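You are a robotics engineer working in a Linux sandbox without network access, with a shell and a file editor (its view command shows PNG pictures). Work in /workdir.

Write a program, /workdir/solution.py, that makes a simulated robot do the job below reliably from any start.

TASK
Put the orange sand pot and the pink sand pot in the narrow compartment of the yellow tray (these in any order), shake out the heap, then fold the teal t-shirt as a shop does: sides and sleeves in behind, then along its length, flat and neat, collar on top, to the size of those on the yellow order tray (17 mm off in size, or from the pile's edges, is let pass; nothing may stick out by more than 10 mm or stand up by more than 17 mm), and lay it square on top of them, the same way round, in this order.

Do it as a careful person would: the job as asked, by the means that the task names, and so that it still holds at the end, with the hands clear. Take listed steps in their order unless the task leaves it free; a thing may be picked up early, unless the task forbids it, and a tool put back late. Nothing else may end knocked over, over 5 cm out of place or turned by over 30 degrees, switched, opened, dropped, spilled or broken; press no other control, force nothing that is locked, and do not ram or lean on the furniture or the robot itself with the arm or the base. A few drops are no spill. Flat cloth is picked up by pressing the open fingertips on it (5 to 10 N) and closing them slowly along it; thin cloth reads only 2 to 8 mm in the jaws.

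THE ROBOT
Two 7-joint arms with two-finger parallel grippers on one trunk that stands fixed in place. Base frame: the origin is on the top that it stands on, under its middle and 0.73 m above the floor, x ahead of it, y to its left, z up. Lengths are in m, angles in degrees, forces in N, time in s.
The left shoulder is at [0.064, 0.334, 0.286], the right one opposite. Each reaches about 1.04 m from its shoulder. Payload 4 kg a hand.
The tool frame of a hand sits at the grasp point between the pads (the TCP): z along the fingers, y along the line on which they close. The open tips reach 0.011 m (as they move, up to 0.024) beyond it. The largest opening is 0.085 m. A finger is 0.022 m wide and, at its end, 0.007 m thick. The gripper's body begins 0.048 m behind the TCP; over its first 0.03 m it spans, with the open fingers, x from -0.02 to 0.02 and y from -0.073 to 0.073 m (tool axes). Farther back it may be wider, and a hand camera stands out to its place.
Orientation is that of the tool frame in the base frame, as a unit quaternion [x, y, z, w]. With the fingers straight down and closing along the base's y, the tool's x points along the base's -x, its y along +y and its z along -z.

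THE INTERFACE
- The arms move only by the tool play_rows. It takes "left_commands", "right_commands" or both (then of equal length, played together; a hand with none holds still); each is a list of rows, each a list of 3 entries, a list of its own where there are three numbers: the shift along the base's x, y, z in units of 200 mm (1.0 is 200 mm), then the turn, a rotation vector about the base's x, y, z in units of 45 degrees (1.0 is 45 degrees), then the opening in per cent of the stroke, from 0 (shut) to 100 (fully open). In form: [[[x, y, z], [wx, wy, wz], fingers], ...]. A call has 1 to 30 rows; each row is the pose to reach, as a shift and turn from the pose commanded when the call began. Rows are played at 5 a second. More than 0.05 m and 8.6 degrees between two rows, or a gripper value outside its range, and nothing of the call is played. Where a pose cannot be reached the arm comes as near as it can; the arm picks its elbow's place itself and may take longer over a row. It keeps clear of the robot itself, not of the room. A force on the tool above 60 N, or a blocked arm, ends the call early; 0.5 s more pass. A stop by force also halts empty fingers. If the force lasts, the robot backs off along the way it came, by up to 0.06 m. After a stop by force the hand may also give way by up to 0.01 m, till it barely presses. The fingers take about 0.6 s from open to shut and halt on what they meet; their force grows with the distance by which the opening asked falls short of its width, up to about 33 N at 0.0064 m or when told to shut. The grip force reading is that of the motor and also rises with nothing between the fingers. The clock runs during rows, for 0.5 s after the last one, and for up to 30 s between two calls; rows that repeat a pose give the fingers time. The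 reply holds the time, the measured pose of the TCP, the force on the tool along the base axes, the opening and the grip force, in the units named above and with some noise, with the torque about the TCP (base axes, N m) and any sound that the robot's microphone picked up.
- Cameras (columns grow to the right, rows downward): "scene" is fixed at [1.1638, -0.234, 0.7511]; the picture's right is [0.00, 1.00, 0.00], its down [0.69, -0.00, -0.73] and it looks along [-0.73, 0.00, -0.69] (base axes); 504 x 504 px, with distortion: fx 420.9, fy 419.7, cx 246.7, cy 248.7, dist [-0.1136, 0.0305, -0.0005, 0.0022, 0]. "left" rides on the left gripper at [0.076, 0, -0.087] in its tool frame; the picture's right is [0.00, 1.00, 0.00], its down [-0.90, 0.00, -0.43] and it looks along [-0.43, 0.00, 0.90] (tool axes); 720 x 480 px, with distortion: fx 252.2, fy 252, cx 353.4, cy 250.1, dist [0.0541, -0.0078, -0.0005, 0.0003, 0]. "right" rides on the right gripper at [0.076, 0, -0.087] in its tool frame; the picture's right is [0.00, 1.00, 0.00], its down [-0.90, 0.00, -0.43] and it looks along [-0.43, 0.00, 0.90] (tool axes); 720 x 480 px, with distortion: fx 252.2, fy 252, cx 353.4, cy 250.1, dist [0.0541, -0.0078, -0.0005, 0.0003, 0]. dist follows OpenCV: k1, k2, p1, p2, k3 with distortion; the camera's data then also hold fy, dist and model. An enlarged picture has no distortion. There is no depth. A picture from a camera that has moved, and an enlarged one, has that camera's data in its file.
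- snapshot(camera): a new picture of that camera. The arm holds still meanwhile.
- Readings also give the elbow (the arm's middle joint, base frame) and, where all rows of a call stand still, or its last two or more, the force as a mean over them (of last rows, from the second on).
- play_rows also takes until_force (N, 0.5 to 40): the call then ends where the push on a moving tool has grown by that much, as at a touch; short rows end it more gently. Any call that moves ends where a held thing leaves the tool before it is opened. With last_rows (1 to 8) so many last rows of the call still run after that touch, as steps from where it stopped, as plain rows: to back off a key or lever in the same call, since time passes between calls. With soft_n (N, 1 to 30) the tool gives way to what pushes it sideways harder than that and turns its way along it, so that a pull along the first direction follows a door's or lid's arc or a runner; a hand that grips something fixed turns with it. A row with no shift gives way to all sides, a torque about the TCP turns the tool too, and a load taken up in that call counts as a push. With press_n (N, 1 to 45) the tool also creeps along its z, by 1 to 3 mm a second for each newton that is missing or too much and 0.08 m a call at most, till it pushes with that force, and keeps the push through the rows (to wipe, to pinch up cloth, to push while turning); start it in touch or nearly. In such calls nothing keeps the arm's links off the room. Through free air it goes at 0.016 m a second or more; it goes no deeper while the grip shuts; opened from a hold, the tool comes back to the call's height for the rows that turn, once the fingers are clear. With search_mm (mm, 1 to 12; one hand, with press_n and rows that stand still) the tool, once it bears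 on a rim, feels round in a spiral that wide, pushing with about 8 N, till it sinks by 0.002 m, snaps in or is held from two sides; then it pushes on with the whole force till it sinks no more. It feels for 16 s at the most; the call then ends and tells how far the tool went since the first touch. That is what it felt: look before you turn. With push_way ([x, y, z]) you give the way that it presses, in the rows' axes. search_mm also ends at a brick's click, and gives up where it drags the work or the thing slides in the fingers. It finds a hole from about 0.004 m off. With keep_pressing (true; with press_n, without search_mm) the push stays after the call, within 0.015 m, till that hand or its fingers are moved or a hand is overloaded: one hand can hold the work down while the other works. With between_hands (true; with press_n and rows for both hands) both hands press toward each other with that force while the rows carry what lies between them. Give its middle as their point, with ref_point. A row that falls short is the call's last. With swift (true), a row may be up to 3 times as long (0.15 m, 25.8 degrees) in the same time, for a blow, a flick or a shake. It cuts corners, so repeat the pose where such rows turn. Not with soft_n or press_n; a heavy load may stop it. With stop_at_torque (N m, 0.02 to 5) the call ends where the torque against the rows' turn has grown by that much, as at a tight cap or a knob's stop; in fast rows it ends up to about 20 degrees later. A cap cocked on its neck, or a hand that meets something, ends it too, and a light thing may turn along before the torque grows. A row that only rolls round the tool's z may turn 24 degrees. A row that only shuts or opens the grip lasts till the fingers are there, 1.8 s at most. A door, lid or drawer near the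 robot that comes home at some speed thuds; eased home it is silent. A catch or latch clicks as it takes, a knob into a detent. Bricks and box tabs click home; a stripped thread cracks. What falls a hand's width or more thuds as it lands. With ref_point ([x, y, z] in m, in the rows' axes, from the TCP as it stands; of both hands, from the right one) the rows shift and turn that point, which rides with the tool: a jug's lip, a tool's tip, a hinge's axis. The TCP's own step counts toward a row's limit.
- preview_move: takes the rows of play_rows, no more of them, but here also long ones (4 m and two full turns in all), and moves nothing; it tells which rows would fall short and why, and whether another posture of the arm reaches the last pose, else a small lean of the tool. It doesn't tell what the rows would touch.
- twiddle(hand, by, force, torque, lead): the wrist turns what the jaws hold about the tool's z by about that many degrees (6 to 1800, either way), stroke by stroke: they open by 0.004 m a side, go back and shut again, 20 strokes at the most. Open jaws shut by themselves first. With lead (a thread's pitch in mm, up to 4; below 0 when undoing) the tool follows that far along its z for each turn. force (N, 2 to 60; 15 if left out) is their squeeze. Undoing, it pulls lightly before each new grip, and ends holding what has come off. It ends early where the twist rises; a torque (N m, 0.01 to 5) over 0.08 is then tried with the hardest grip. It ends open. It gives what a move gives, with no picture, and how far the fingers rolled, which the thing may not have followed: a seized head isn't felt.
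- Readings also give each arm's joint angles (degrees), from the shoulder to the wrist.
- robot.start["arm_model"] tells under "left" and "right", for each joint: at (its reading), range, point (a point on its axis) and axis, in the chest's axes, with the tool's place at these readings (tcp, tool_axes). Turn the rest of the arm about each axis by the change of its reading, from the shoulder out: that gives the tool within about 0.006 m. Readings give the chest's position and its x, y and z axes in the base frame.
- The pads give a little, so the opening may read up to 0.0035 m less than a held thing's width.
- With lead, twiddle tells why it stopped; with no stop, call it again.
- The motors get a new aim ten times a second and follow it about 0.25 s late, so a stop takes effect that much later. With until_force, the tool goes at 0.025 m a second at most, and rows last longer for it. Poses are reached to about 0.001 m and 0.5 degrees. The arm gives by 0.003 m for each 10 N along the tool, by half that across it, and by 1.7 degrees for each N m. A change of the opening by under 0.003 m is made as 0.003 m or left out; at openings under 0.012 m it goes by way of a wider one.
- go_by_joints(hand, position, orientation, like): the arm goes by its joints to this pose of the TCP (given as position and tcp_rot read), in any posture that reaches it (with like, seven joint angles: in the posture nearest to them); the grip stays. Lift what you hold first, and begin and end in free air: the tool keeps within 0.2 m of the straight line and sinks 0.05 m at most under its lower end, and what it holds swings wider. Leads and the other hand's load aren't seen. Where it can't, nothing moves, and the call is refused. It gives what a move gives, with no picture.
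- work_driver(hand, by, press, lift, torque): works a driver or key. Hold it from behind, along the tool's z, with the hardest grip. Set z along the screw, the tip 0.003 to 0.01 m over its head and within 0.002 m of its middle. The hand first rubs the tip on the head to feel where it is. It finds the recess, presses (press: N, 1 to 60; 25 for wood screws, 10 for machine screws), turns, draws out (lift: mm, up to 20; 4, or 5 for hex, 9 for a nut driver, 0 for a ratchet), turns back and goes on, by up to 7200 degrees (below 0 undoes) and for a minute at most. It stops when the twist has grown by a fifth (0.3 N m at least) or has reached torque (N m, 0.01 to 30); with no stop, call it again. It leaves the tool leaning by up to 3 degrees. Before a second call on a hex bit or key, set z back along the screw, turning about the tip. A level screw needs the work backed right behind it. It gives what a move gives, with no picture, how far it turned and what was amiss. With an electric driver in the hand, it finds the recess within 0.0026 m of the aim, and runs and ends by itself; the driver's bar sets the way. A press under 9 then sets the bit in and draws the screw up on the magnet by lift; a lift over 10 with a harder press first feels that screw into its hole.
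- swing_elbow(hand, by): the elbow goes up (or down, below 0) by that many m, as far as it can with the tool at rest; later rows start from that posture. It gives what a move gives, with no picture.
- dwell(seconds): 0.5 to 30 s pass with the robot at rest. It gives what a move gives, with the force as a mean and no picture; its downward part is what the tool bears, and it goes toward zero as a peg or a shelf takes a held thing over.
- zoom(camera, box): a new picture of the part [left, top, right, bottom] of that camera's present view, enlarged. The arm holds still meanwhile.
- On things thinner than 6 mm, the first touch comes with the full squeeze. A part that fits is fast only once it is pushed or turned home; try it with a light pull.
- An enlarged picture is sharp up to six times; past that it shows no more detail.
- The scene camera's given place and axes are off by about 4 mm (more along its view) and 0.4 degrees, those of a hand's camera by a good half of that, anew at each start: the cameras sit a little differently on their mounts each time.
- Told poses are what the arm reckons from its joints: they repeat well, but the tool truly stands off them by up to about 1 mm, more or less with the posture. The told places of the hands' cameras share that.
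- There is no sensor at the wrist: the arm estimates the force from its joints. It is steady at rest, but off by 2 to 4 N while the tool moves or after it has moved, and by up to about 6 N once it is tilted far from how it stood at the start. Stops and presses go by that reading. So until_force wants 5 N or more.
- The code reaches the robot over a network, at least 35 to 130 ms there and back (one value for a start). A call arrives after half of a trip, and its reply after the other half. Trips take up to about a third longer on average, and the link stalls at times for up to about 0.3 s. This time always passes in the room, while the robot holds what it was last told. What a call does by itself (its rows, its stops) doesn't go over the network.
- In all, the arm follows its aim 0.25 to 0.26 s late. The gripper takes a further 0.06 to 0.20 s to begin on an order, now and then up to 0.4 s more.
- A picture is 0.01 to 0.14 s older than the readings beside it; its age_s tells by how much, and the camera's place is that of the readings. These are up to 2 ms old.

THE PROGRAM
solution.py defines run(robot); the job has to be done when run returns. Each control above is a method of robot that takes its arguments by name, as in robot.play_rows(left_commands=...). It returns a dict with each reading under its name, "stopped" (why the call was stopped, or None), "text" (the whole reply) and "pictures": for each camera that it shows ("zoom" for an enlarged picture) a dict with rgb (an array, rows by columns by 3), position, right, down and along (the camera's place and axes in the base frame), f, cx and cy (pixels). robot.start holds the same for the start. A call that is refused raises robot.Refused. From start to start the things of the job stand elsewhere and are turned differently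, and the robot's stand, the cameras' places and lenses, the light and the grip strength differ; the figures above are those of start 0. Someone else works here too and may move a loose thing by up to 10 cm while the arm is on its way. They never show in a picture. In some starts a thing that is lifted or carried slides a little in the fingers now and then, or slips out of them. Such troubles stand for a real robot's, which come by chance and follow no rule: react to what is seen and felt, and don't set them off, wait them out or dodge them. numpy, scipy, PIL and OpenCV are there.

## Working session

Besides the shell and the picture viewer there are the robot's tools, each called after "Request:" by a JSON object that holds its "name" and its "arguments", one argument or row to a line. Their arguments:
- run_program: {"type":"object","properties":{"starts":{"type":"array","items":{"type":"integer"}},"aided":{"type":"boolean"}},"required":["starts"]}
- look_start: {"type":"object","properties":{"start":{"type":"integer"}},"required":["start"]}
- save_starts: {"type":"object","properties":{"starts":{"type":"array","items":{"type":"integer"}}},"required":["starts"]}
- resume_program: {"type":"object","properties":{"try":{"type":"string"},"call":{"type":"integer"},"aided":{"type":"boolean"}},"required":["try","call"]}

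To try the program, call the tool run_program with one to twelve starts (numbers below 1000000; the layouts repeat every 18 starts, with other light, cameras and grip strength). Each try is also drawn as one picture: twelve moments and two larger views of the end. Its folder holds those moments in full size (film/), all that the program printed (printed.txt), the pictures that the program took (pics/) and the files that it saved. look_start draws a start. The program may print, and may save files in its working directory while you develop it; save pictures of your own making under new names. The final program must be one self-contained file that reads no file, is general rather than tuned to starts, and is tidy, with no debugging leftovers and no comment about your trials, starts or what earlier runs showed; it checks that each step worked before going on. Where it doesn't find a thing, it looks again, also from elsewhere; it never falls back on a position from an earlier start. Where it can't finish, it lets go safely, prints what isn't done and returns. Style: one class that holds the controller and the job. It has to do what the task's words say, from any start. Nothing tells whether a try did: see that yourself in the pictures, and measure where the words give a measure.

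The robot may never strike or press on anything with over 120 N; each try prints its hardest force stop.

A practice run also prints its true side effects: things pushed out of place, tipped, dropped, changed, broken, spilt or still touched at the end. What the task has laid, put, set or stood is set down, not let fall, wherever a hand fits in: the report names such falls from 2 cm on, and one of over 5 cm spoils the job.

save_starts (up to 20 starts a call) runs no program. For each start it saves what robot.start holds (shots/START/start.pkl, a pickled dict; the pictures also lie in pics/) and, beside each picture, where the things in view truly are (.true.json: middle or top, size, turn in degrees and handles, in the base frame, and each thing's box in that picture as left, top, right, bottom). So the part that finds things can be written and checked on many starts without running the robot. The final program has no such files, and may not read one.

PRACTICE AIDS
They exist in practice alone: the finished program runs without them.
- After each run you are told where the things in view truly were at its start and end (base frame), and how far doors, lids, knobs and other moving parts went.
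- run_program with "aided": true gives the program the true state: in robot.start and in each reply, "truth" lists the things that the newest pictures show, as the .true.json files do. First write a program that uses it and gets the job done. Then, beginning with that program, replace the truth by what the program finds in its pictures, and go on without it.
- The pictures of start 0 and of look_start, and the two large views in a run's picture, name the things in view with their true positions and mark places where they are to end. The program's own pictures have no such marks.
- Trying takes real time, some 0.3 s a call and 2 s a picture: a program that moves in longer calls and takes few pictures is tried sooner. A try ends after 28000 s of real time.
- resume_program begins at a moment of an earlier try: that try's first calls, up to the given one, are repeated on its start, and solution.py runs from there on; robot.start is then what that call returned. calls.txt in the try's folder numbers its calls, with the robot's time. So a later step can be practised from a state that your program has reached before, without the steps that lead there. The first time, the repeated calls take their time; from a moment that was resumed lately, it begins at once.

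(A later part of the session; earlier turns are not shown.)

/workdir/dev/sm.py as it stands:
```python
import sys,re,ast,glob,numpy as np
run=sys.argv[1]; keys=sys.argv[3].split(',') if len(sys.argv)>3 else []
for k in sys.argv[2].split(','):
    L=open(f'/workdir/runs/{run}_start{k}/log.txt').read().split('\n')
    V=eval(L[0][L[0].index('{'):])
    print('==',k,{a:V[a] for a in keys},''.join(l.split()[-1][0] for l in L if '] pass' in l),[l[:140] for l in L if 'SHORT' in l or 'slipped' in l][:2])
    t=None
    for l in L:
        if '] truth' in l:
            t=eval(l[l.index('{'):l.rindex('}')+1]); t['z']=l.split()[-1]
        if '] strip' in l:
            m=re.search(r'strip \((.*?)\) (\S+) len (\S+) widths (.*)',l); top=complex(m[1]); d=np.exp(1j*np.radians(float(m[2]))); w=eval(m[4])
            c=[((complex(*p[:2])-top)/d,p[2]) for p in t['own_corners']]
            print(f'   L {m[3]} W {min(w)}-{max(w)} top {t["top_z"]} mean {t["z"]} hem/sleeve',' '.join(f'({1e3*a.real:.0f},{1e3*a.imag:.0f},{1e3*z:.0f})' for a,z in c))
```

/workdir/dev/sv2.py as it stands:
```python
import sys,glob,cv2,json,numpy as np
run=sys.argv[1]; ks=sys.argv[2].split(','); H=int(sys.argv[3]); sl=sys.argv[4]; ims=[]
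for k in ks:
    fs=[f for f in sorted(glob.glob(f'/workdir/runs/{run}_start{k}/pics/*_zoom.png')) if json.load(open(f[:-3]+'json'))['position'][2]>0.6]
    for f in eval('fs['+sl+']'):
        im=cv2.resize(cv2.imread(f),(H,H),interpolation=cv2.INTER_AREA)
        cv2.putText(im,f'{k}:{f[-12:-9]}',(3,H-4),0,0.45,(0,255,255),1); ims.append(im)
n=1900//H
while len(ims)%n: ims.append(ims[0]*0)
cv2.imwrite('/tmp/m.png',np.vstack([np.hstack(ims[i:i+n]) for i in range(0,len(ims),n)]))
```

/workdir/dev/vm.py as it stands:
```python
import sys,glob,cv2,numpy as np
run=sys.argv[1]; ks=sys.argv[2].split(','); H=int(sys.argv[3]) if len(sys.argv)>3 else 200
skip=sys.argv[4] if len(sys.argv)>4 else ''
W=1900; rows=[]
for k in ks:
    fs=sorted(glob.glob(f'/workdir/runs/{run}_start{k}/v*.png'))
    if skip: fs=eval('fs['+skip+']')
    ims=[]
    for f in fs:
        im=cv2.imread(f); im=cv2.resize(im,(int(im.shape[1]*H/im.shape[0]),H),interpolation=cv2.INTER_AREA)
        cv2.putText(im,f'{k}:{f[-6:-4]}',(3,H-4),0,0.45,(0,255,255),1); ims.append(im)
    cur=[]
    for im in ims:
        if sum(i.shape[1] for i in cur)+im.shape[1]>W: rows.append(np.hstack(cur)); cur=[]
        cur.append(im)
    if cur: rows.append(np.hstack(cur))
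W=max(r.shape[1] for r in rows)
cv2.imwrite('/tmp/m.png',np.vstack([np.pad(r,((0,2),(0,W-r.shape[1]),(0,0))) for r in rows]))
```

```bash
cd /workdir/runs; cat 014_start0/log.txt | cut -c1-190 | tail -32; echo; cat 014_start5/log.txt | cut -c1-190 | tail -32; cd ../dev; python3 - <<'E'
import cv2,glob,numpy as np
rows=[]
for k in (0,5):
    fs=sorted(glob.glob(f'/workdir/runs/014_start{k}/pics/*_zoom.png'))
    ims=[cv2.resize(cv2.imread(f),(300,200),interpolation=cv2.INTER_AREA) for f in fs]
    print(len(ims), [f[-12:-9] for f in fs])
    while len(ims)<12: ims.append(ims[0]*0)
    rows+= [np.hstack(ims[:6]),np.hstack(ims[6:12])]
cv2.imwrite('/tmp/m.png',np.vstack(rows))
E
```

```text
[25.7 30s]      move r (0.518,-0.275,0.1203) yaw 77 lean (0,0) gap 0.0762 F [-0.4, -0.2, -0.9] q [21, 31, 22, 98, -14, 53, -98] el [0.27, -0.26, 0.64]
[26.4 31s]      move l (0.400,0.340,0.1998) yaw 90 lean (-0,-0) gap 0.0851 F [0.9, -1.0, -1.0] q [1, 10, 4, 112, -1, 58, 93] el [0.13, 0.33, 0.7]
[30.0 34s]      move r (0.620,-0.156,0.3998) yaw 180 lean (10,0) gap 0.0851 F [-0.5, -0.1, -0.9] q [19, 33, 1, 40, 3, 97, -18] el [0.28, -0.26, 0.64]
[30.0 36s] truth {'own_corners': [[0.239, -0.238, 0.001], [0.23, -0.166, 0.001], [0.333, -0.11, 0.001], [0.158, -0.214, 0.001]], 'neck': [0.257, -0.075, 0.005], 'lies_open': 0.2, 'top_z': 0.
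[33.8 39s]      move r (0.507,-0.153,0.1207) yaw 77 lean (0,-0) gap 0.0851 F [0.5, -0.2, -0.3] q [35, 33, 20, 94, -13, 55, -113] el [0.26, -0.2, 0.64]
[33.8 40s] truth {'own_corners': [[0.239, -0.238, 0.001], [0.23, -0.166, 0.001], [0.333, -0.11, 0.001], [0.158, -0.214, 0.001]], 'neck': [0.257, -0.075, 0.005], 'lies_open': 0.2, 'top_z': 0.
[34.8 41s]      move r (0.504,-0.153,0.0583) yaw 77 lean (-0,0) gap 0.0762 F [-0.4, -1.0, -1.7] q [33, 39, 18, 98, -16, 46, -111] el [0.28, -0.19, 0.61]
[37.3 44s]      move r (0.504,-0.154,0.0111) yaw 77 lean (-0,-0) gap 0.0762 F [0.3, 0.0, -0.3] q [32, 44, 17, 100, -18, 39, -109] el [0.31, -0.18, 0.59]
[39.0 47s]      move r (0.505,-0.154,0.0114) yaw 77 lean (-0,-0) gap 0.0433 F [0.4, -0.1, -0.6] q [32, 44, 17, 100, -18, 39, -109] el [0.31, -0.18, 0.59]
[40.8 49s]      move r (0.573,-0.251,0.0369) yaw 77 lean (0,-0) gap 0.0433 F [0.6, -0.2, -1.5] q [18, 44, 16, 91, -15, 47, -100] el [0.34, -0.24, 0.59]
[43.0 53s]      move r (0.774,-0.298,0.0353) yaw 77 lean (0,-0) gap 0.0433 F [0.0, -1.5, -0.8] q [6, 72, 17, 26, -16, 82, -102] el [0.46, -0.29, 0.41]
[44.4 55s]      move r (0.773,-0.298,0.0154) yaw 77 lean (0,-0) gap 0.0433 F [0.3, -0.6, -2.1] q [6, 73, 17, 28, -16, 80, -101] el [0.46, -0.29, 0.4]
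[45.4 57s]      move r (0.773,-0.298,0.0155) yaw 77 lean (0,-0) gap 0.0614 F [0.2, -0.6, -1.4] q [6, 73, 17, 28, -16, 80, -101] el [0.46, -0.29, 0.4]
[46.6 58s]      move r (0.773,-0.298,0.1200) yaw 77 lean (3,0) gap 0.0614 F [-0.2, -0.1, -0.7] q [6, 65, 17, 28, -16, 85, -101] el [0.44, -0.3, 0.46]
[47.4 59s]      move l (0.399,0.339,0.2005) yaw 90 lean (-0,-0) gap 0.0851 F [0.4, -0.6, -0.6] q [1, 10, 4, 112, -1, 58, 93] el [0.13, 0.33, 0.7]
[51.1 63s]      move r (0.620,-0.156,0.4004) yaw 180 lean (10,-0) gap 0.084 F [0.7, 0.3, 0.2] q [19, 33, 1, 41, 3, 97, -18] el [0.28, -0.26, 0.64]
[51.1 64s] truth {'own_corners': [[0.239, -0.238, 0.001], [0.23, -0.166, 0.001], [0.333, -0.11, 0.001], [0.158, -0.214, 0.001]], 'neck': [0.257, -0.075, 0.005], 'lies_open': 0.2, 'top_z': 0.
[52.0 65s]      move l (0.401,0.340,0.2003) yaw 90 lean (0,0) gap 0.0851 F [0.2, -1.6, 0.4] q [2, 10, 4, 112, 0, 58, 93] el [0.13, 0.33, 0.7]
[53.6 67s]      move r (0.485,-0.200,0.4303) yaw 180 lean (-0,0) gap 0.084 F [-0.3, -0.6, -0.1] q [16, 20, -1, 55, 0, 105, -17] el [0.2, -0.3, 0.68]
[53.6 68s] truth {'own_corners': [[0.239, -0.238, 0.001], [0.23, -0.166, 0.001], [0.333, -0.11, 0.001], [0.158, -0.214, 0.001]], 'neck': [0.257, -0.075, 0.005], 'lies_open': 0.2, 'top_z': 0.
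[54.5 69s]      move l (0.400,0.341,0.2001) yaw 90 lean (0,0) gap 0.0851 F [0.1, -1.5, -0.3] q [1, 10, 4, 112, 0, 58, 93] el [0.13, 0.33, 0.7]
[56.6 71s]      move r (0.455,0.100,0.4301) yaw 180 lean (6,7) gap 0.084 F [0.1, -0.6, -0.3] q [46, 35, -4, 30, 2, 105, -48] el [0.23, -0.16, 0.63]
[56.6 73s] truth {'own_corners': [[0.239, -0.238, 0.001], [0.23, -0.166, 0.001], [0.333, -0.11, 0.001], [0.158, -0.214, 0.001]], 'neck': [0.257, -0.075, 0.005], 'lies_open': 0.2, 'top_z': 0.
[56.6 73s] Traceback (most recent call last):
  File "solution.py", line 956, in run
    s.put_pots(); s.log('POTS DONE', s.tray, s.pile)
    ~~~~~~~~~~^^
  File "solution.py", line 643, in put_pots
    raise Failed('a sand pot is nowhere to be seen')
<run_path>.Failed: a sand pot is nowhere to be seen

[56.6 73s] done

[26.4 32s]      move r (0.773,-0.299,0.0365) yaw 85 lean (1,-0) gap 0.0432 F [-1.0, 1.6, -0.7] q [6, 72, 16, 27, -15, 81, -93] el [0.46, -0.3, 0.42]
[27.9 34s]      move r (0.773,-0.299,0.0148) yaw 85 lean (1,-0) gap 0.0432 F [-0.6, -0.7, 2.0] q [6, 73, 16, 29, -15, 79, -93] el [0.46, -0.29, 0.41]
[29.0 35s]      move r (0.773,-0.299,0.0139) yaw 85 lean (1,-0) gap 0.0615 F [1.0, 0.2, -0.1] q [6, 73, 16, 29, -15, 79, -93] el [0.46, -0.29, 0.41]
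[30.2 37s]      move r (0.773,-0.299,0.1197) yaw 85 lean (3,0) gap 0.0615 F [-0.7, -0.2, -1.6] q [6, 64, 16, 29, -14, 84, -93] el [0.44, -0.3, 0.47]
[30.9 37s]      move l (0.400,0.340,0.1998) yaw 90 lean (0,0) gap 0.0852 F [-0.9, -1.4, 1.3] q [2, 10, 5, 112, -1, 58, 93] el [0.13, 0.33, 0.7]
[34.1 40s]      move r (0.599,-0.160,0.4005) yaw 180 lean (10,0) gap 0.0836 F [0.1, 2.1, 0.7] q [19, 29, -1, 47, 4, 94, -19] el [0.26, -0.27, 0.65]
[34.1 42s] truth {'own_corners': [[0.239, -0.238, 0.001], [0.23, -0.166, 0.001], [0.333, -0.11, 0.001], [0.158, -0.214, 0.001]], 'neck': [0.257, -0.075, 0.005], 'lies_open': 0.2, 'top_z': 0.
[37.4 45s]      move r (0.518,-0.123,0.1199) yaw 85 lean (0,0) gap 0.0836 F [-0.5, 1.4, 0.2] q [35, 36, 17, 89, -12, 57, -109] el [0.27, -0.19, 0.63]
[37.4 46s] truth {'own_corners': [[0.239, -0.238, 0.001], [0.23, -0.166, 0.001], [0.333, -0.11, 0.001], [0.158, -0.214, 0.001]], 'neck': [0.257, -0.075, 0.005], 'lies_open': 0.2, 'top_z': 0.
[39.0 47s]      move r (0.520,-0.119,0.0588) yaw 85 lean (0,0) gap 0.0768 F [0.8, 0.9, 0.2] q [34, 41, 16, 92, -14, 48, -108] el [0.29, -0.18, 0.6]
[41.9 50s]      move r (0.520,-0.119,0.0150) yaw 85 lean (0,0) gap 0.0792 F [-2.3, 1.4, 8.5] q [34, 45, 14, 94, -15, 42, -106] el [0.31, -0.17, 0.58]
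[47.5 55s]      move r (0.522,-0.118,0.0213) yaw 85 lean (1,0) gap 0.0275 F [-3.0, 0.9, 17.5] q [34, 44, 15, 95, -15, 41, -107] el [0.31, -0.17, 0.59]
[49.3 58s]      move r (0.523,-0.118,0.0211) yaw 85 lean (1,0) gap 0.0768 F [0.2, 0.5, 0.3] q [34, 44, 15, 95, -15, 41, -106] el [0.31, -0.17, 0.59]
[50.6 59s]      move r (0.519,-0.120,0.1105) yaw 85 lean (-0,-0) gap 0.0768 F [0.4, 1.4, 0.6] q [36, 37, 18, 90, -12, 56, -109] el [0.27, -0.19, 0.62]
[51.4 60s]      move l (0.400,0.340,0.1999) yaw 90 lean (0,0) gap 0.0852 F [-1.0, -1.6, 1.4] q [2, 10, 5, 112, -1, 58, 93] el [0.13, 0.33, 0.7]
[54.6 63s]      move r (0.599,-0.161,0.3996) yaw 180 lean (10,-0) gap 0.0828 F [-0.8, 1.2, 0.0] q [19, 30, 0, 46, 4, 95, -19] el [0.26, -0.27, 0.65]
[54.6 65s] truth {'own_corners': [[0.239, -0.238, 0.001], [0.23, -0.166, 0.001], [0.333, -0.11, 0.001], [0.158, -0.214, 0.001]], 'neck': [0.257, -0.075, 0.005], 'lies_open': 0.2, 'top_z': 0.
[55.5 66s]      move l (0.400,0.340,0.1998) yaw 90 lean (0,0) gap 0.0852 F [-0.9, -1.4, 1.3] q [2, 10, 5, 112, -1, 58, 93] el [0.13, 0.33, 0.7]
[56.8 67s]      move r (0.485,-0.199,0.4301) yaw 180 lean (0,0) gap 0.0828 F [1.7, 1.9, 1.6] q [16, 19, -1, 56, 0, 104, -17] el [0.2, -0.3, 0.68]
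[56.8 68s] truth {'own_corners': [[0.239, -0.238, 0.001], [0.23, -0.166, 0.001], [0.333, -0.11, 0.001], [0.158, -0.214, 0.001]], 'neck': [0.257, -0.075, 0.005], 'lies_open': 0.2, 'top_z': 0.
[57.7 69s]      move l (0.401,0.340,0.2004) yaw 90 lean (0,0) gap 0.0852 F [-0.6, -0.9, 0.6] q [2, 10, 5, 112, -1, 58, 93] el [0.13, 0.33, 0.7]
[60.0 71s]      move r (0.455,0.100,0.4298) yaw 180 lean (6,7) gap 0.0828 F [-0.6, 1.1, 0.3] q [46, 36, -4, 30, 3, 105, -48] el [0.23, -0.16, 0.63]
[60.0 73s] truth {'own_corners': [[0.239, -0.238, 0.001], [0.23, -0.166, 0.001], [0.333, -0.11, 0.001], [0.158, -0.214, 0.001]], 'neck': [0.257, -0.075, 0.005], 'lies_open': 0.2, 'top_z': 0.
[60.0 73s] Traceback (most recent call last):
  File "solution.py", line 956, in run
    s.put_pots(); s.log('POTS DONE', s.tray, s.pile)
    ~~~~~~~~~~^^
  File "solution.py", line 643, in put_pots
    raise Failed('a sand pot is nowhere to be seen')
<run_path>.Failed: a sand pot is nowhere to be seen

[60.0 73s] done
7 ['007', '009', '019', '021', '035', '038', '042']
7 ['007', '009', '023', '025', '036', '039', '043']
```

View /tmp/m.png

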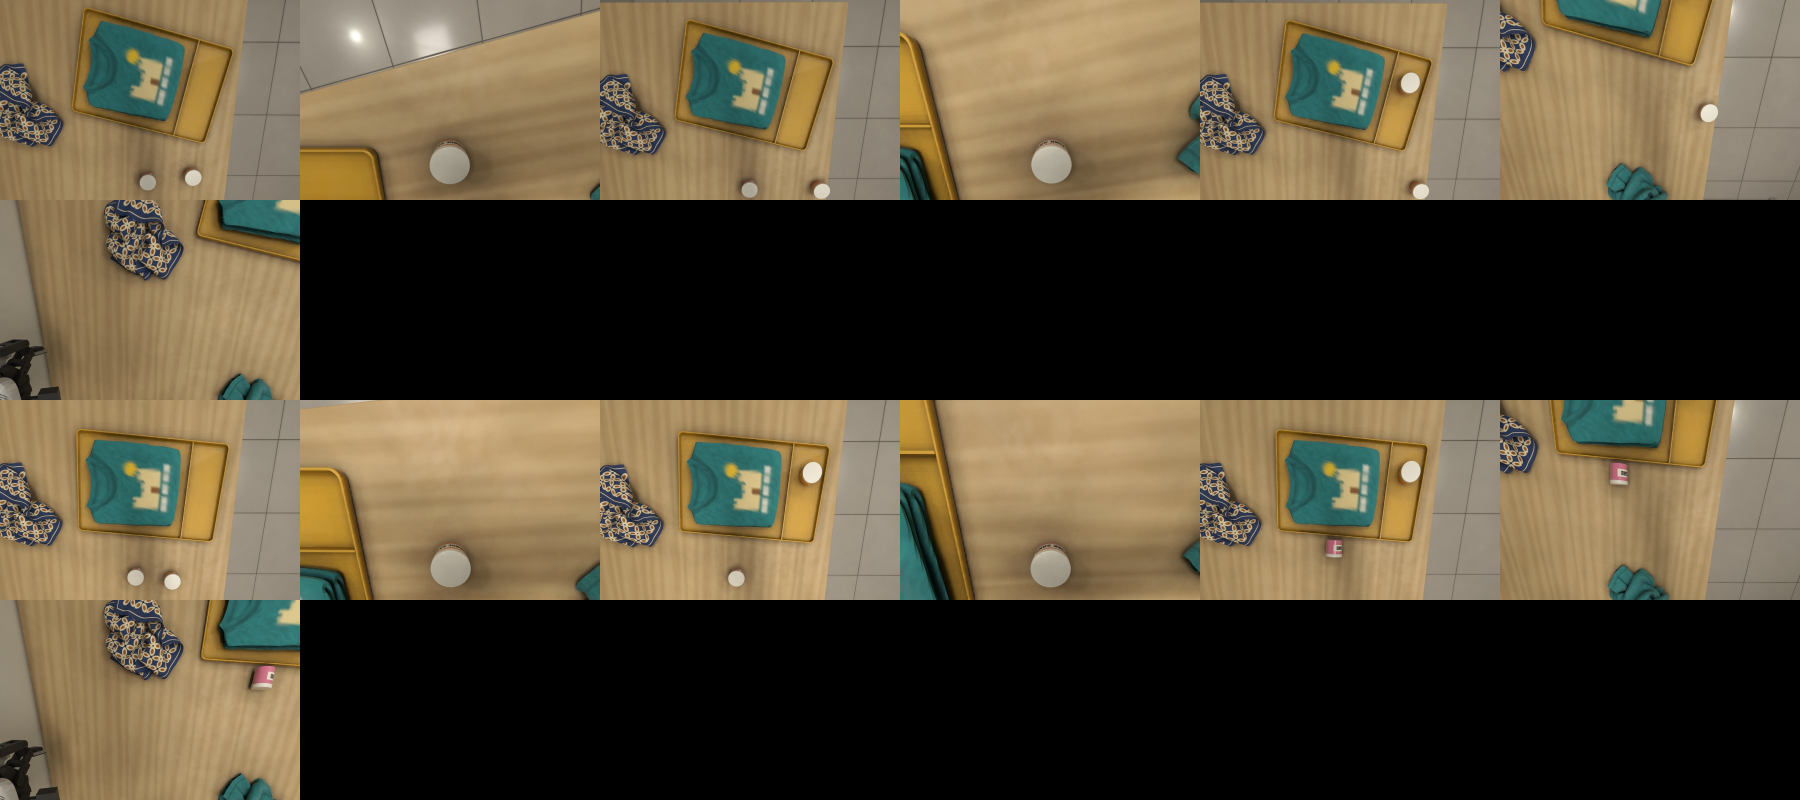

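```bash
cd /workdir/runs; grep -v truth 014_start0/log.txt | cut -c1-150 | sed -n 2,14p; sed -n 1,40p 014_start0/calls.txt | cut -c1-200; ls 014_start0 014_start0/film; cd ../dev; python3 sm.py 014 1,4,6,11,14,16,3,7,8 taut,dip,in1,high,drag,carry,margin,slip
```

```text
[12.5 14s]      move l (0.400,0.340,0.1996) yaw 90 lean (-0,-0) gap 0.0851 F [0.2, -0.6, -1.3] q [1, 10, 4, 112, -1, 58, 93] el [0.13, 0.33, 0.7]
[14.3 15s]      move r (0.600,-0.159,0.3994) yaw 180 lean (10,0) gap 0.0851 F [-0.7, -0.2, -0.2] q [20, 29, 2, 47, 2, 94, -18] el [0.25, -0.26, 0.65]
[18.0 21s]      move r (0.519,-0.274,0.1201) yaw 77 lean (-0,-0) gap 0.0851 F [-1.0, -1.6, -1.0] q [21, 32, 21, 98, -13, 54, -98] el [0.27, -0.26, 0.6
[19.1 23s]      move r (0.519,-0.275,0.0594) yaw 77 lean (0,-0) gap 0.0773 F [-0.9, -0.9, -0.3] q [19, 37, 19, 102, -16, 44, -96] el [0.3, -0.25, 0.62
[21.6 25s]      move r (0.518,-0.274,0.0108) yaw 77 lean (0,-0) gap 0.0773 F [-1.3, 1.0, 1.0] q [18, 42, 17, 104, -19, 37, -94] el [0.33, -0.25, 0.6]
[23.0 27s]      move r (0.518,-0.274,0.0108) yaw 77 lean (0,-0) gap 0.0 F [-1.4, 0.9, 0.9] q [18, 42, 17, 104, -19, 37, -94] el [0.33, -0.25, 0.6]
[24.4 29s]      move r (0.518,-0.274,0.0108) yaw 77 lean (0,-0) gap 0.0762 F [-1.3, 0.8, 0.9] q [18, 42, 17, 104, -19, 37, -94] el [0.33, -0.25, 0.6]
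[25.7 30s]      move r (0.518,-0.275,0.1203) yaw 77 lean (0,0) gap 0.0762 F [-0.4, -0.2, -0.9] q [21, 31, 22, 98, -14, 53, -98] el [0.27, -0.26, 0.64]
[26.4 31s]      move l (0.400,0.340,0.1998) yaw 90 lean (-0,-0) gap 0.0851 F [0.9, -1.0, -1.0] q [1, 10, 4, 112, -1, 58, 93] el [0.13, 0.33, 0.7]
[30.0 34s]      move r (0.620,-0.156,0.3998) yaw 180 lean (10,0) gap 0.0851 F [-0.5, -0.1, -0.9] q [19, 33, 1, 40, 3, 97, -18] el [0.28, -0.26, 0.64]
[33.8 39s]      move r (0.507,-0.153,0.1207) yaw 77 lean (0,-0) gap 0.0851 F [0.5, -0.2, -0.3] q [35, 33, 20, 94, -13, 55, -113] el [0.26, -0.2, 0.64]
[34.8 41s]      move r (0.504,-0.153,0.0583) yaw 77 lean (-0,0) gap 0.0762 F [-0.4, -1.0, -1.7] q [33, 39, 18, 98, -16, 46, -111] el [0.28, -0.19, 0.6
[37.3 44s]      move r (0.504,-0.154,0.0111) yaw 77 lean (-0,-0) gap 0.0762 F [0.3, 0.0, -0.3] q [32, 44, 17, 100, -18, 39, -109] el [0.31, -0.18, 0.5
1 7.6 s go_by_joints
2 11.3 s go_by_joints
3 12.5 s play_rows
4 14.3 s play_rows
5 14.3 s zoom
6 18.0 s play_rows
7 18.1 s zoom
8 19.1 s play_rows
9 21.6 s play_rows
10 23.0 s play_rows
11 24.4 s play_rows
12 25.7 s play_rows
13 26.4 s play_rows
14 30.0 s play_rows
15 30.1 s zoom
16 33.8 s play_rows
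17 33.8 s zoom
18 34.8 s play_rows
19 37.3 s play_rows
20 39.0 s play_rows
21 40.8 s play_rows
22 43.0 s play_rows
23 44.4 s play_rows
24 45.4 s play_rows
25 46.6 s play_rows
26 47.4 s play_rows
27 51.1 s play_rows
28 51.2 s zoom
29 52.0 s play_rows
30 53.6 s play_rows
31 53.7 s zoom
32 54.5 s play_rows
33 56.6 s play_rows
34 56.7 s zoom
014_start0:
calls.txt
film
film.png
log.txt
pics
printed.txt
solution.py

014_start0/film:
00_0s.png
01_8s.png
02_14s.png
03_14s.png
04_22s.png
05_30s.png
06_37s.png
07_43s.png
08_51s.png
09_51s.png
10_57s.png
11_57s.png
== 1 {'taut': True, 'dip': 0.01, 'in1': 0.03, 'high': 0.15, 'drag': 0.015, 'carry': 60, 'margin': 0.005, 'slip': 0.025} hs []
   L 0.438 W 0.172-0.182 top 0.026 mean 0.008 hem/sleeve (428,-61,2) (424,57,2) (98,-1,7) (96,61,1)
   L 0.382 W 0.174-0.19 top 0.042 mean 0.01 hem/sleeve (295,-56,2) (335,53,2) (97,-2,7) (93,60,1)
   L 0.232 W 0.195-0.225 top 0.038 mean 0.015 hem/sleeve (41,-54,9) (60,67,12) (82,12,18) (51,15,10)
== 4 {'taut': True, 'dip': -0.012, 'in1': 0.03, 'high': 0.17, 'drag': 0.015, 'carry': 70, 'margin': -0.004, 'slip': 0.025} hs []
   L 0.442 W 0.164-0.18 top 0.027 mean 0.008 hem/sleeve (438,-32,3) (417,53,2) (103,-18,14) (108,75,1)
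   L 0.358 W 0.166-0.188 top 0.034 mean 0.009 hem/sleeve (280,-26,9) (286,53,10) (103,-19,14) (108,75,1)
   L 0.235 W 0.192-0.212 top 0.04 mean 0.015 hem/sleeve (45,-26,14) (69,68,14) (93,7,22) (99,12,5)
== 6 {'taut': True, 'dip': 0.01, 'in1': 0.025, 'high': 0.135, 'drag': 0.012, 'carry': 50, 'margin': 0.003, 'slip': 0.025} hshs []
   L 0.442 W 0.17-0.188 top 0.027 mean 0.008 hem/sleeve (431,-37,2) (421,50,2) (96,-59,6) (94,57,1)
   L 0.361 W 0.172-0.194 top 0.032 mean 0.01 hem/sleeve (288,-50,4) (280,51,3) (99,-59,6) (93,56,2)
   L 0.228 W 0.182-0.198 top 0.039 mean 0.014 hem/sleeve (60,-51,17) (90,50,19) (89,-49,21) (79,44,8)
== 11 {'taut': True, 'dip': -0.012, 'in1': 0.025, 'high': 0.15, 'drag': 0.015, 'carry': 50, 'margin': 0.003, 'slip': 0.025} hshs []
   L 0.439 W 0.166-0.176 top 0.024 mean 0.008 hem/sleeve (430,-50,2) (429,62,2) (106,-40,13) (96,68,1)
   L 0.357 W 0.17-0.176 top 0.037 mean 0.01 hem/sleeve (282,-33,4) (273,42,7) (106,-40,13) (95,68,1)
   L 0.225 W 0.188-0.2 top 0.039 mean 0.015 hem/sleeve (50,-34,9) (101,49,22) (94,-16,18) (81,49,9)
== 14 {'taut': False, 'dip': 0.01, 'in1': 0.03, 'high': 0.17, 'drag': 0.015, 'carry': 60, 'margin': -0.004, 'slip': 0.04} hs []
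   L 0.442 W 0.17-0.192 top 0.028 mean 0.008 hem/sleeve (439,-62,2) (433,49,1) (125,-23,8) (114,66,3)
   L 0.356 W 0.172-0.196 top 0.032 mean 0.011 hem/sleeve (301,-72,8) (307,48,1) (126,-24,8) (111,64,3)
   L 0.222 W 0.194-0.208 top 0.037 mean 0.013 hem/sleeve (48,-51,16) (38,57,11) (105,-2,18) (95,22,5)
== 16 {'taut': True, 'dip': 0.01, 'in1': 0.03, 'high': 0.15, 'drag': 0.025, 'carry': 60, 'margin': -0.004, 'slip': 0.04} hs []
   L 0.442 W 0.17-0.178 top 0.023 mean 0.008 hem/sleeve (426,-35,2) (434,58,2) (119,-43,15) (96,58,2)
   L 0.373 W 0.176-0.184 top 0.044 mean 0.011 hem/sleeve (308,-38,11) (301,51,2) (121,-44,15) (94,56,2)
   L 0.213 W 0.192-0.214 top 0.045 mean 0.018 hem/sleeve (63,-51,21) (61,57,17) (86,-20,29) (50,16,11)
== 3 {'taut': False, 'dip': 0.01, 'in1': 0.025, 'high': 0.15, 'drag': 0.015, 'carry': 70, 'margin': 0.004, 'slip': 0.012} hs []
   L 0.44 W 0.16-0.178 top 0.03 mean 0.01 hem/sleeve (400,18,2) (425,23,2) (109,-30,11) (120,59,1)
   L 0.377 W 0.17-0.178 top 0.037 mean 0.011 hem/sleeve (304,12,2) (321,29,2) (111,-32,11) (118,58,1)
   L 0.231 W 0.192-0.216 top 0.05 mean 0.019 hem/sleeve (70,14,7) (84,33,2) (89,-19,35) (72,14,11)
== 7 {'taut': True, 'dip': 0.01, 'in1': 0.025, 'high': 0.17, 'drag': 0.015, 'carry': 80, 'margin': -0.008, 'slip': 0.025} hs []
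   L 0.444 W 0.172-0.182 top 0.023 mean 0.008 hem/sleeve (437,-46,2) (425,53,1) (90,-55,9) (107,62,2)
   L 0.37 W 0.172-0.182 top 0.035 mean 0.01 hem/sleeve (285,-50,3) (297,38,5) (94,-56,9) (107,62,1)
   L 0.23 W 0.204-0.253 top 0.039 mean 0.015 hem/sleeve (21,-75,8) (51,81,4) (38,27,1) (80,-2,5)
== 8 {'taut': True, 'dip': -0.012, 'in1': 0.025, 'high': 0.15, 'drag': 0.025, 'carry': 80, 'margin': -0.008, 'slip': 0.025} hshs []
   L 0.441 W 0.166-0.18 top 0.024 mean 0.008 hem/sleeve (433,-30,2) (431,34,1) (105,-44,9) (121,48,10)
   L 0.357 W 0.168-0.18 top 0.03 mean 0.01 hem/sleeve (274,-32,4) (278,46,6) (109,-42,9) (120,52,9)
   L 0.23 W 0.182-0.198 top 0.038 mean 0.015 hem/sleeve (52,-24,6) (84,52,10) (90,-24,22) (95,38,20)
```

```bash
cd /workdir/dev; python3 - <<'E'
import cv2,glob,numpy as np,json
rows=[]
for k in (1,4,6,11,14,16,3,7,8):
    D=f'/workdir/runs/014_start{k}/pics/'
    l=sorted(glob.glob(D+'*_left.png'))[-1]; r=sorted(glob.glob(D+'*_right.png'))[-1]
    fs=[f for f in sorted(glob.glob(D+'*_zoom.png')) if json.load(open(f[:-3]+'json'))['position'][2]>0.6]
    H=205
    ims=[cv2.resize(cv2.imread(f),(H,H),interpolation=cv2.INTER_AREA) for f in fs[-5:-1]]
    cv2.putText(ims[0],str(k),(3,18),0,0.7,(0,255,255),2)
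    rows.append(np.hstack(ims))
rows.append(rows[0]*0)
cv2.imwrite('/tmp/m.png',np.vstack([np.hstack(rows[i:i+2]) for i in range(0,10,2)]))
E
```

```text
(no output)
```

View /tmp/m.png

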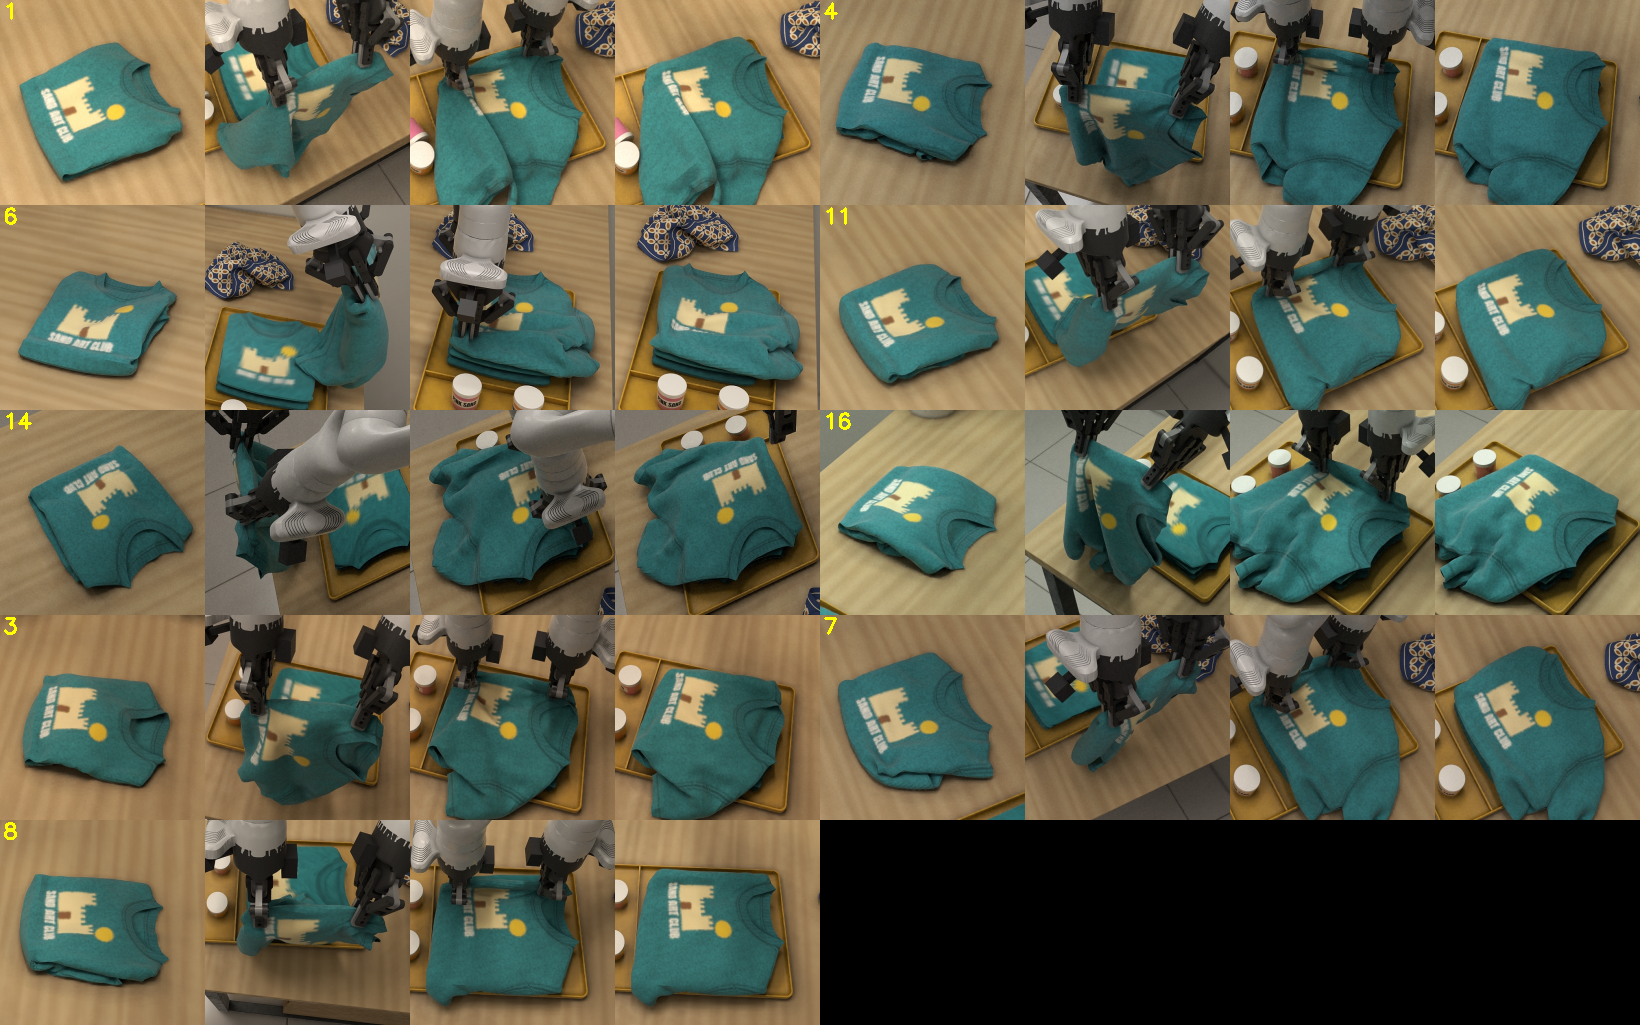

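```bash
cd /workdir/runs; grep -h "pass\|open?\|] fit" 014_start2/log.txt | cut -c1-150; for k in 6 11 8; do echo $k; grep -h "pass\|open?" 014_start$k/log.txt | cut -c1-150; done; for k in 1 4 6 11 14 16 3 7 8; do echo $k $(grep -h "pack held\|  folded\|hem under" 014_start$k/log.txt | sed 's/.*gap \([0-9.]*\).*/\1/'); done;  for k in 11 7; do grep -h "press" 013_start$k/log.txt | tail -2 | cut -c1-120; done; cd ../dev; python3 vm.py 014 2,6,11,8 150 2:9
```

```text
[81.6 105s] fit 0.552 [0.131, -0.14, 3.654, 2.087, 0.006, 0.201, -0.107] face False
[141.4 580s] fit 0.718 [0.234, -0.021, 2.219, -3.151, 0.009, 0.225, -0.018] face False
[195.9 1063s] fit 0.777 [0.362, -0.015, 1.491, -0.081, 0.014, 0.342, -0.099] face False
[246.8 1468s] fit 0.906 [0.25, -0.006, 3.96, -3.133, 0.002, 0.228, -0.002] face False
[246.8 1468s] pass hem
[246.8 1468s] pass shoulders
[283.7 1738s] fit 0.879 [0.29, 0.004, 0.19, -3.114, -0.02, 0.206, 0.01] face False
[283.7 1738s] pass hem
[320.6 1923s] fit 0.841 [0.415, -0.023, 0.05] face True
[320.6 1923s] pass shoulders
[360.2 2068s] fit 0.926 [0.343, -0.02, -0.025] face True
[360.2 2068s] open? [0.024 0.013 0.002] [0.002 0.002]
6
[111.4 608s] pass hem
[111.4 608s] pass shoulders
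[148.5 789s] open? [0.034 0.027 0.   ] [0.006 0.004]
[148.5 789s] pass hem
[180.9 957s] pass shoulders
[222.2 1207s] open? [0.01  0.003 0.01 ] [-0.    -0.002]
11
[105.8 407s] pass hem
[105.8 407s] pass shoulders
[149.0 630s] open? [0.039 0.028 0.004] [-0.003  0.005]
[149.0 630s] pass hem
[182.3 808s] pass shoulders
[221.0 1033s] open? [0.012 0.007 0.   ] [-0.     0.004]
8
[107.8 444s] pass hem
[144.1 656s] pass shoulders
[180.5 841s] open? [0.036 0.019 0.004] [-0.004 -0.   ]
[180.5 841s] pass hem
[218.0 1048s] pass shoulders
[253.5 1230s] open? [0.016 0.009 0.006] [-0.004  0.004]
1 0.0056 0.0052 0.0043 0.002 0.0052 0.0064
4 0.0065 0.0056 0.0059 0.0043 0.0077 0.0065
6 0.0048 0.0044 0.0057 0.0044 0.008 0.0067
11 0.0063 0.0071 0.0057 0.004 0.0048 0.0067
14 0.0066 0.0055 0.0066 0.0043 0.0066 0.0062
16 0.0051 0.0073 0.0024 0.0032 0.0073 0.0059
3 0.0032 0.0079 0.0023 0.0032 0.0076 0.0072
7 0.0064 0.0064 0.0032 0.004 0.0076 0.0076
8 0.0056 0.0059 0.0022 0.0044 0.0078 0.007
[271.6 1327s]      press l (0.302,-0.058,0.0061) yaw -0 lean (10,0) gap 0.004 F [0.2, 0.8, 7.4] q [60, 41, -7, 110, 30, 
[271.6 1327s]      press r (0.465,-0.058,0.0053) yaw 180 lean (-10,0) gap 0.0071 F [0.3, -3.2, 6.9] q [28, 49, -4, 87, -
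[302.3 1502s]      press l (0.293,-0.063,0.0082) yaw 1 lean (10,-0) gap 0.0076 F [0.4, 0.7, 8.4] q [61, 40, -8, 110, 30,
[302.3 1502s]      press r (0.457,-0.058,0.0060) yaw 180 lean (-10,-0) gap 0.0076 F [-1.5, -1.1, 7.6] q [29, 49, -4, 88,
```

View /tmp/m.png

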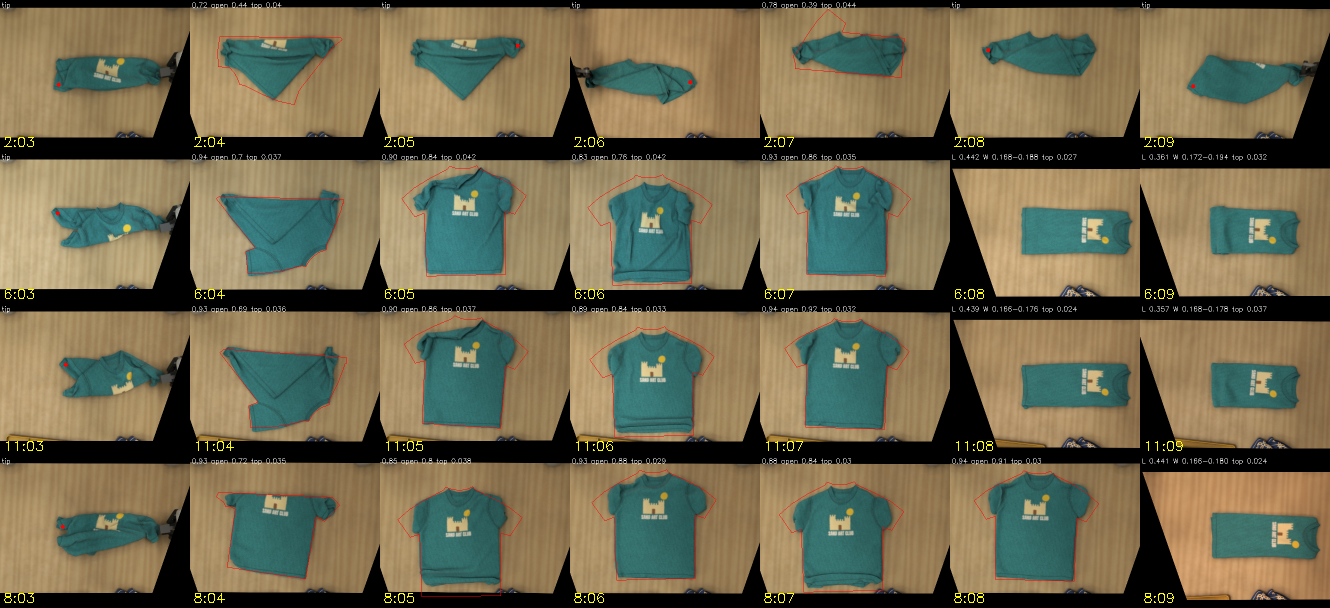

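```bash
cd /workdir/dev; python3 sv2.py 013 11,7 470 -5:-1; cp /tmp/m.png /tmp/m1.png; python3 - <<'E'
import cv2,glob,numpy as np,json
ims=[]
for k in (4,6,11,8):
    D=f'/workdir/runs/014_start{k}/pics/'
    fs=[f for f in sorted(glob.glob(D+'*_zoom.png')) if json.load(open(f[:-3]+'json'))['position'][2]>0.6]
    ims.append(cv2.resize(cv2.imread(fs[-5]),(470,470),interpolation=cv2.INTER_AREA))
a=cv2.imread('/tmp/m1.png'); cv2.imwrite('/tmp/m.png',np.vstack([a,np.hstack(ims)]))
E
```

```text
(no output)
```

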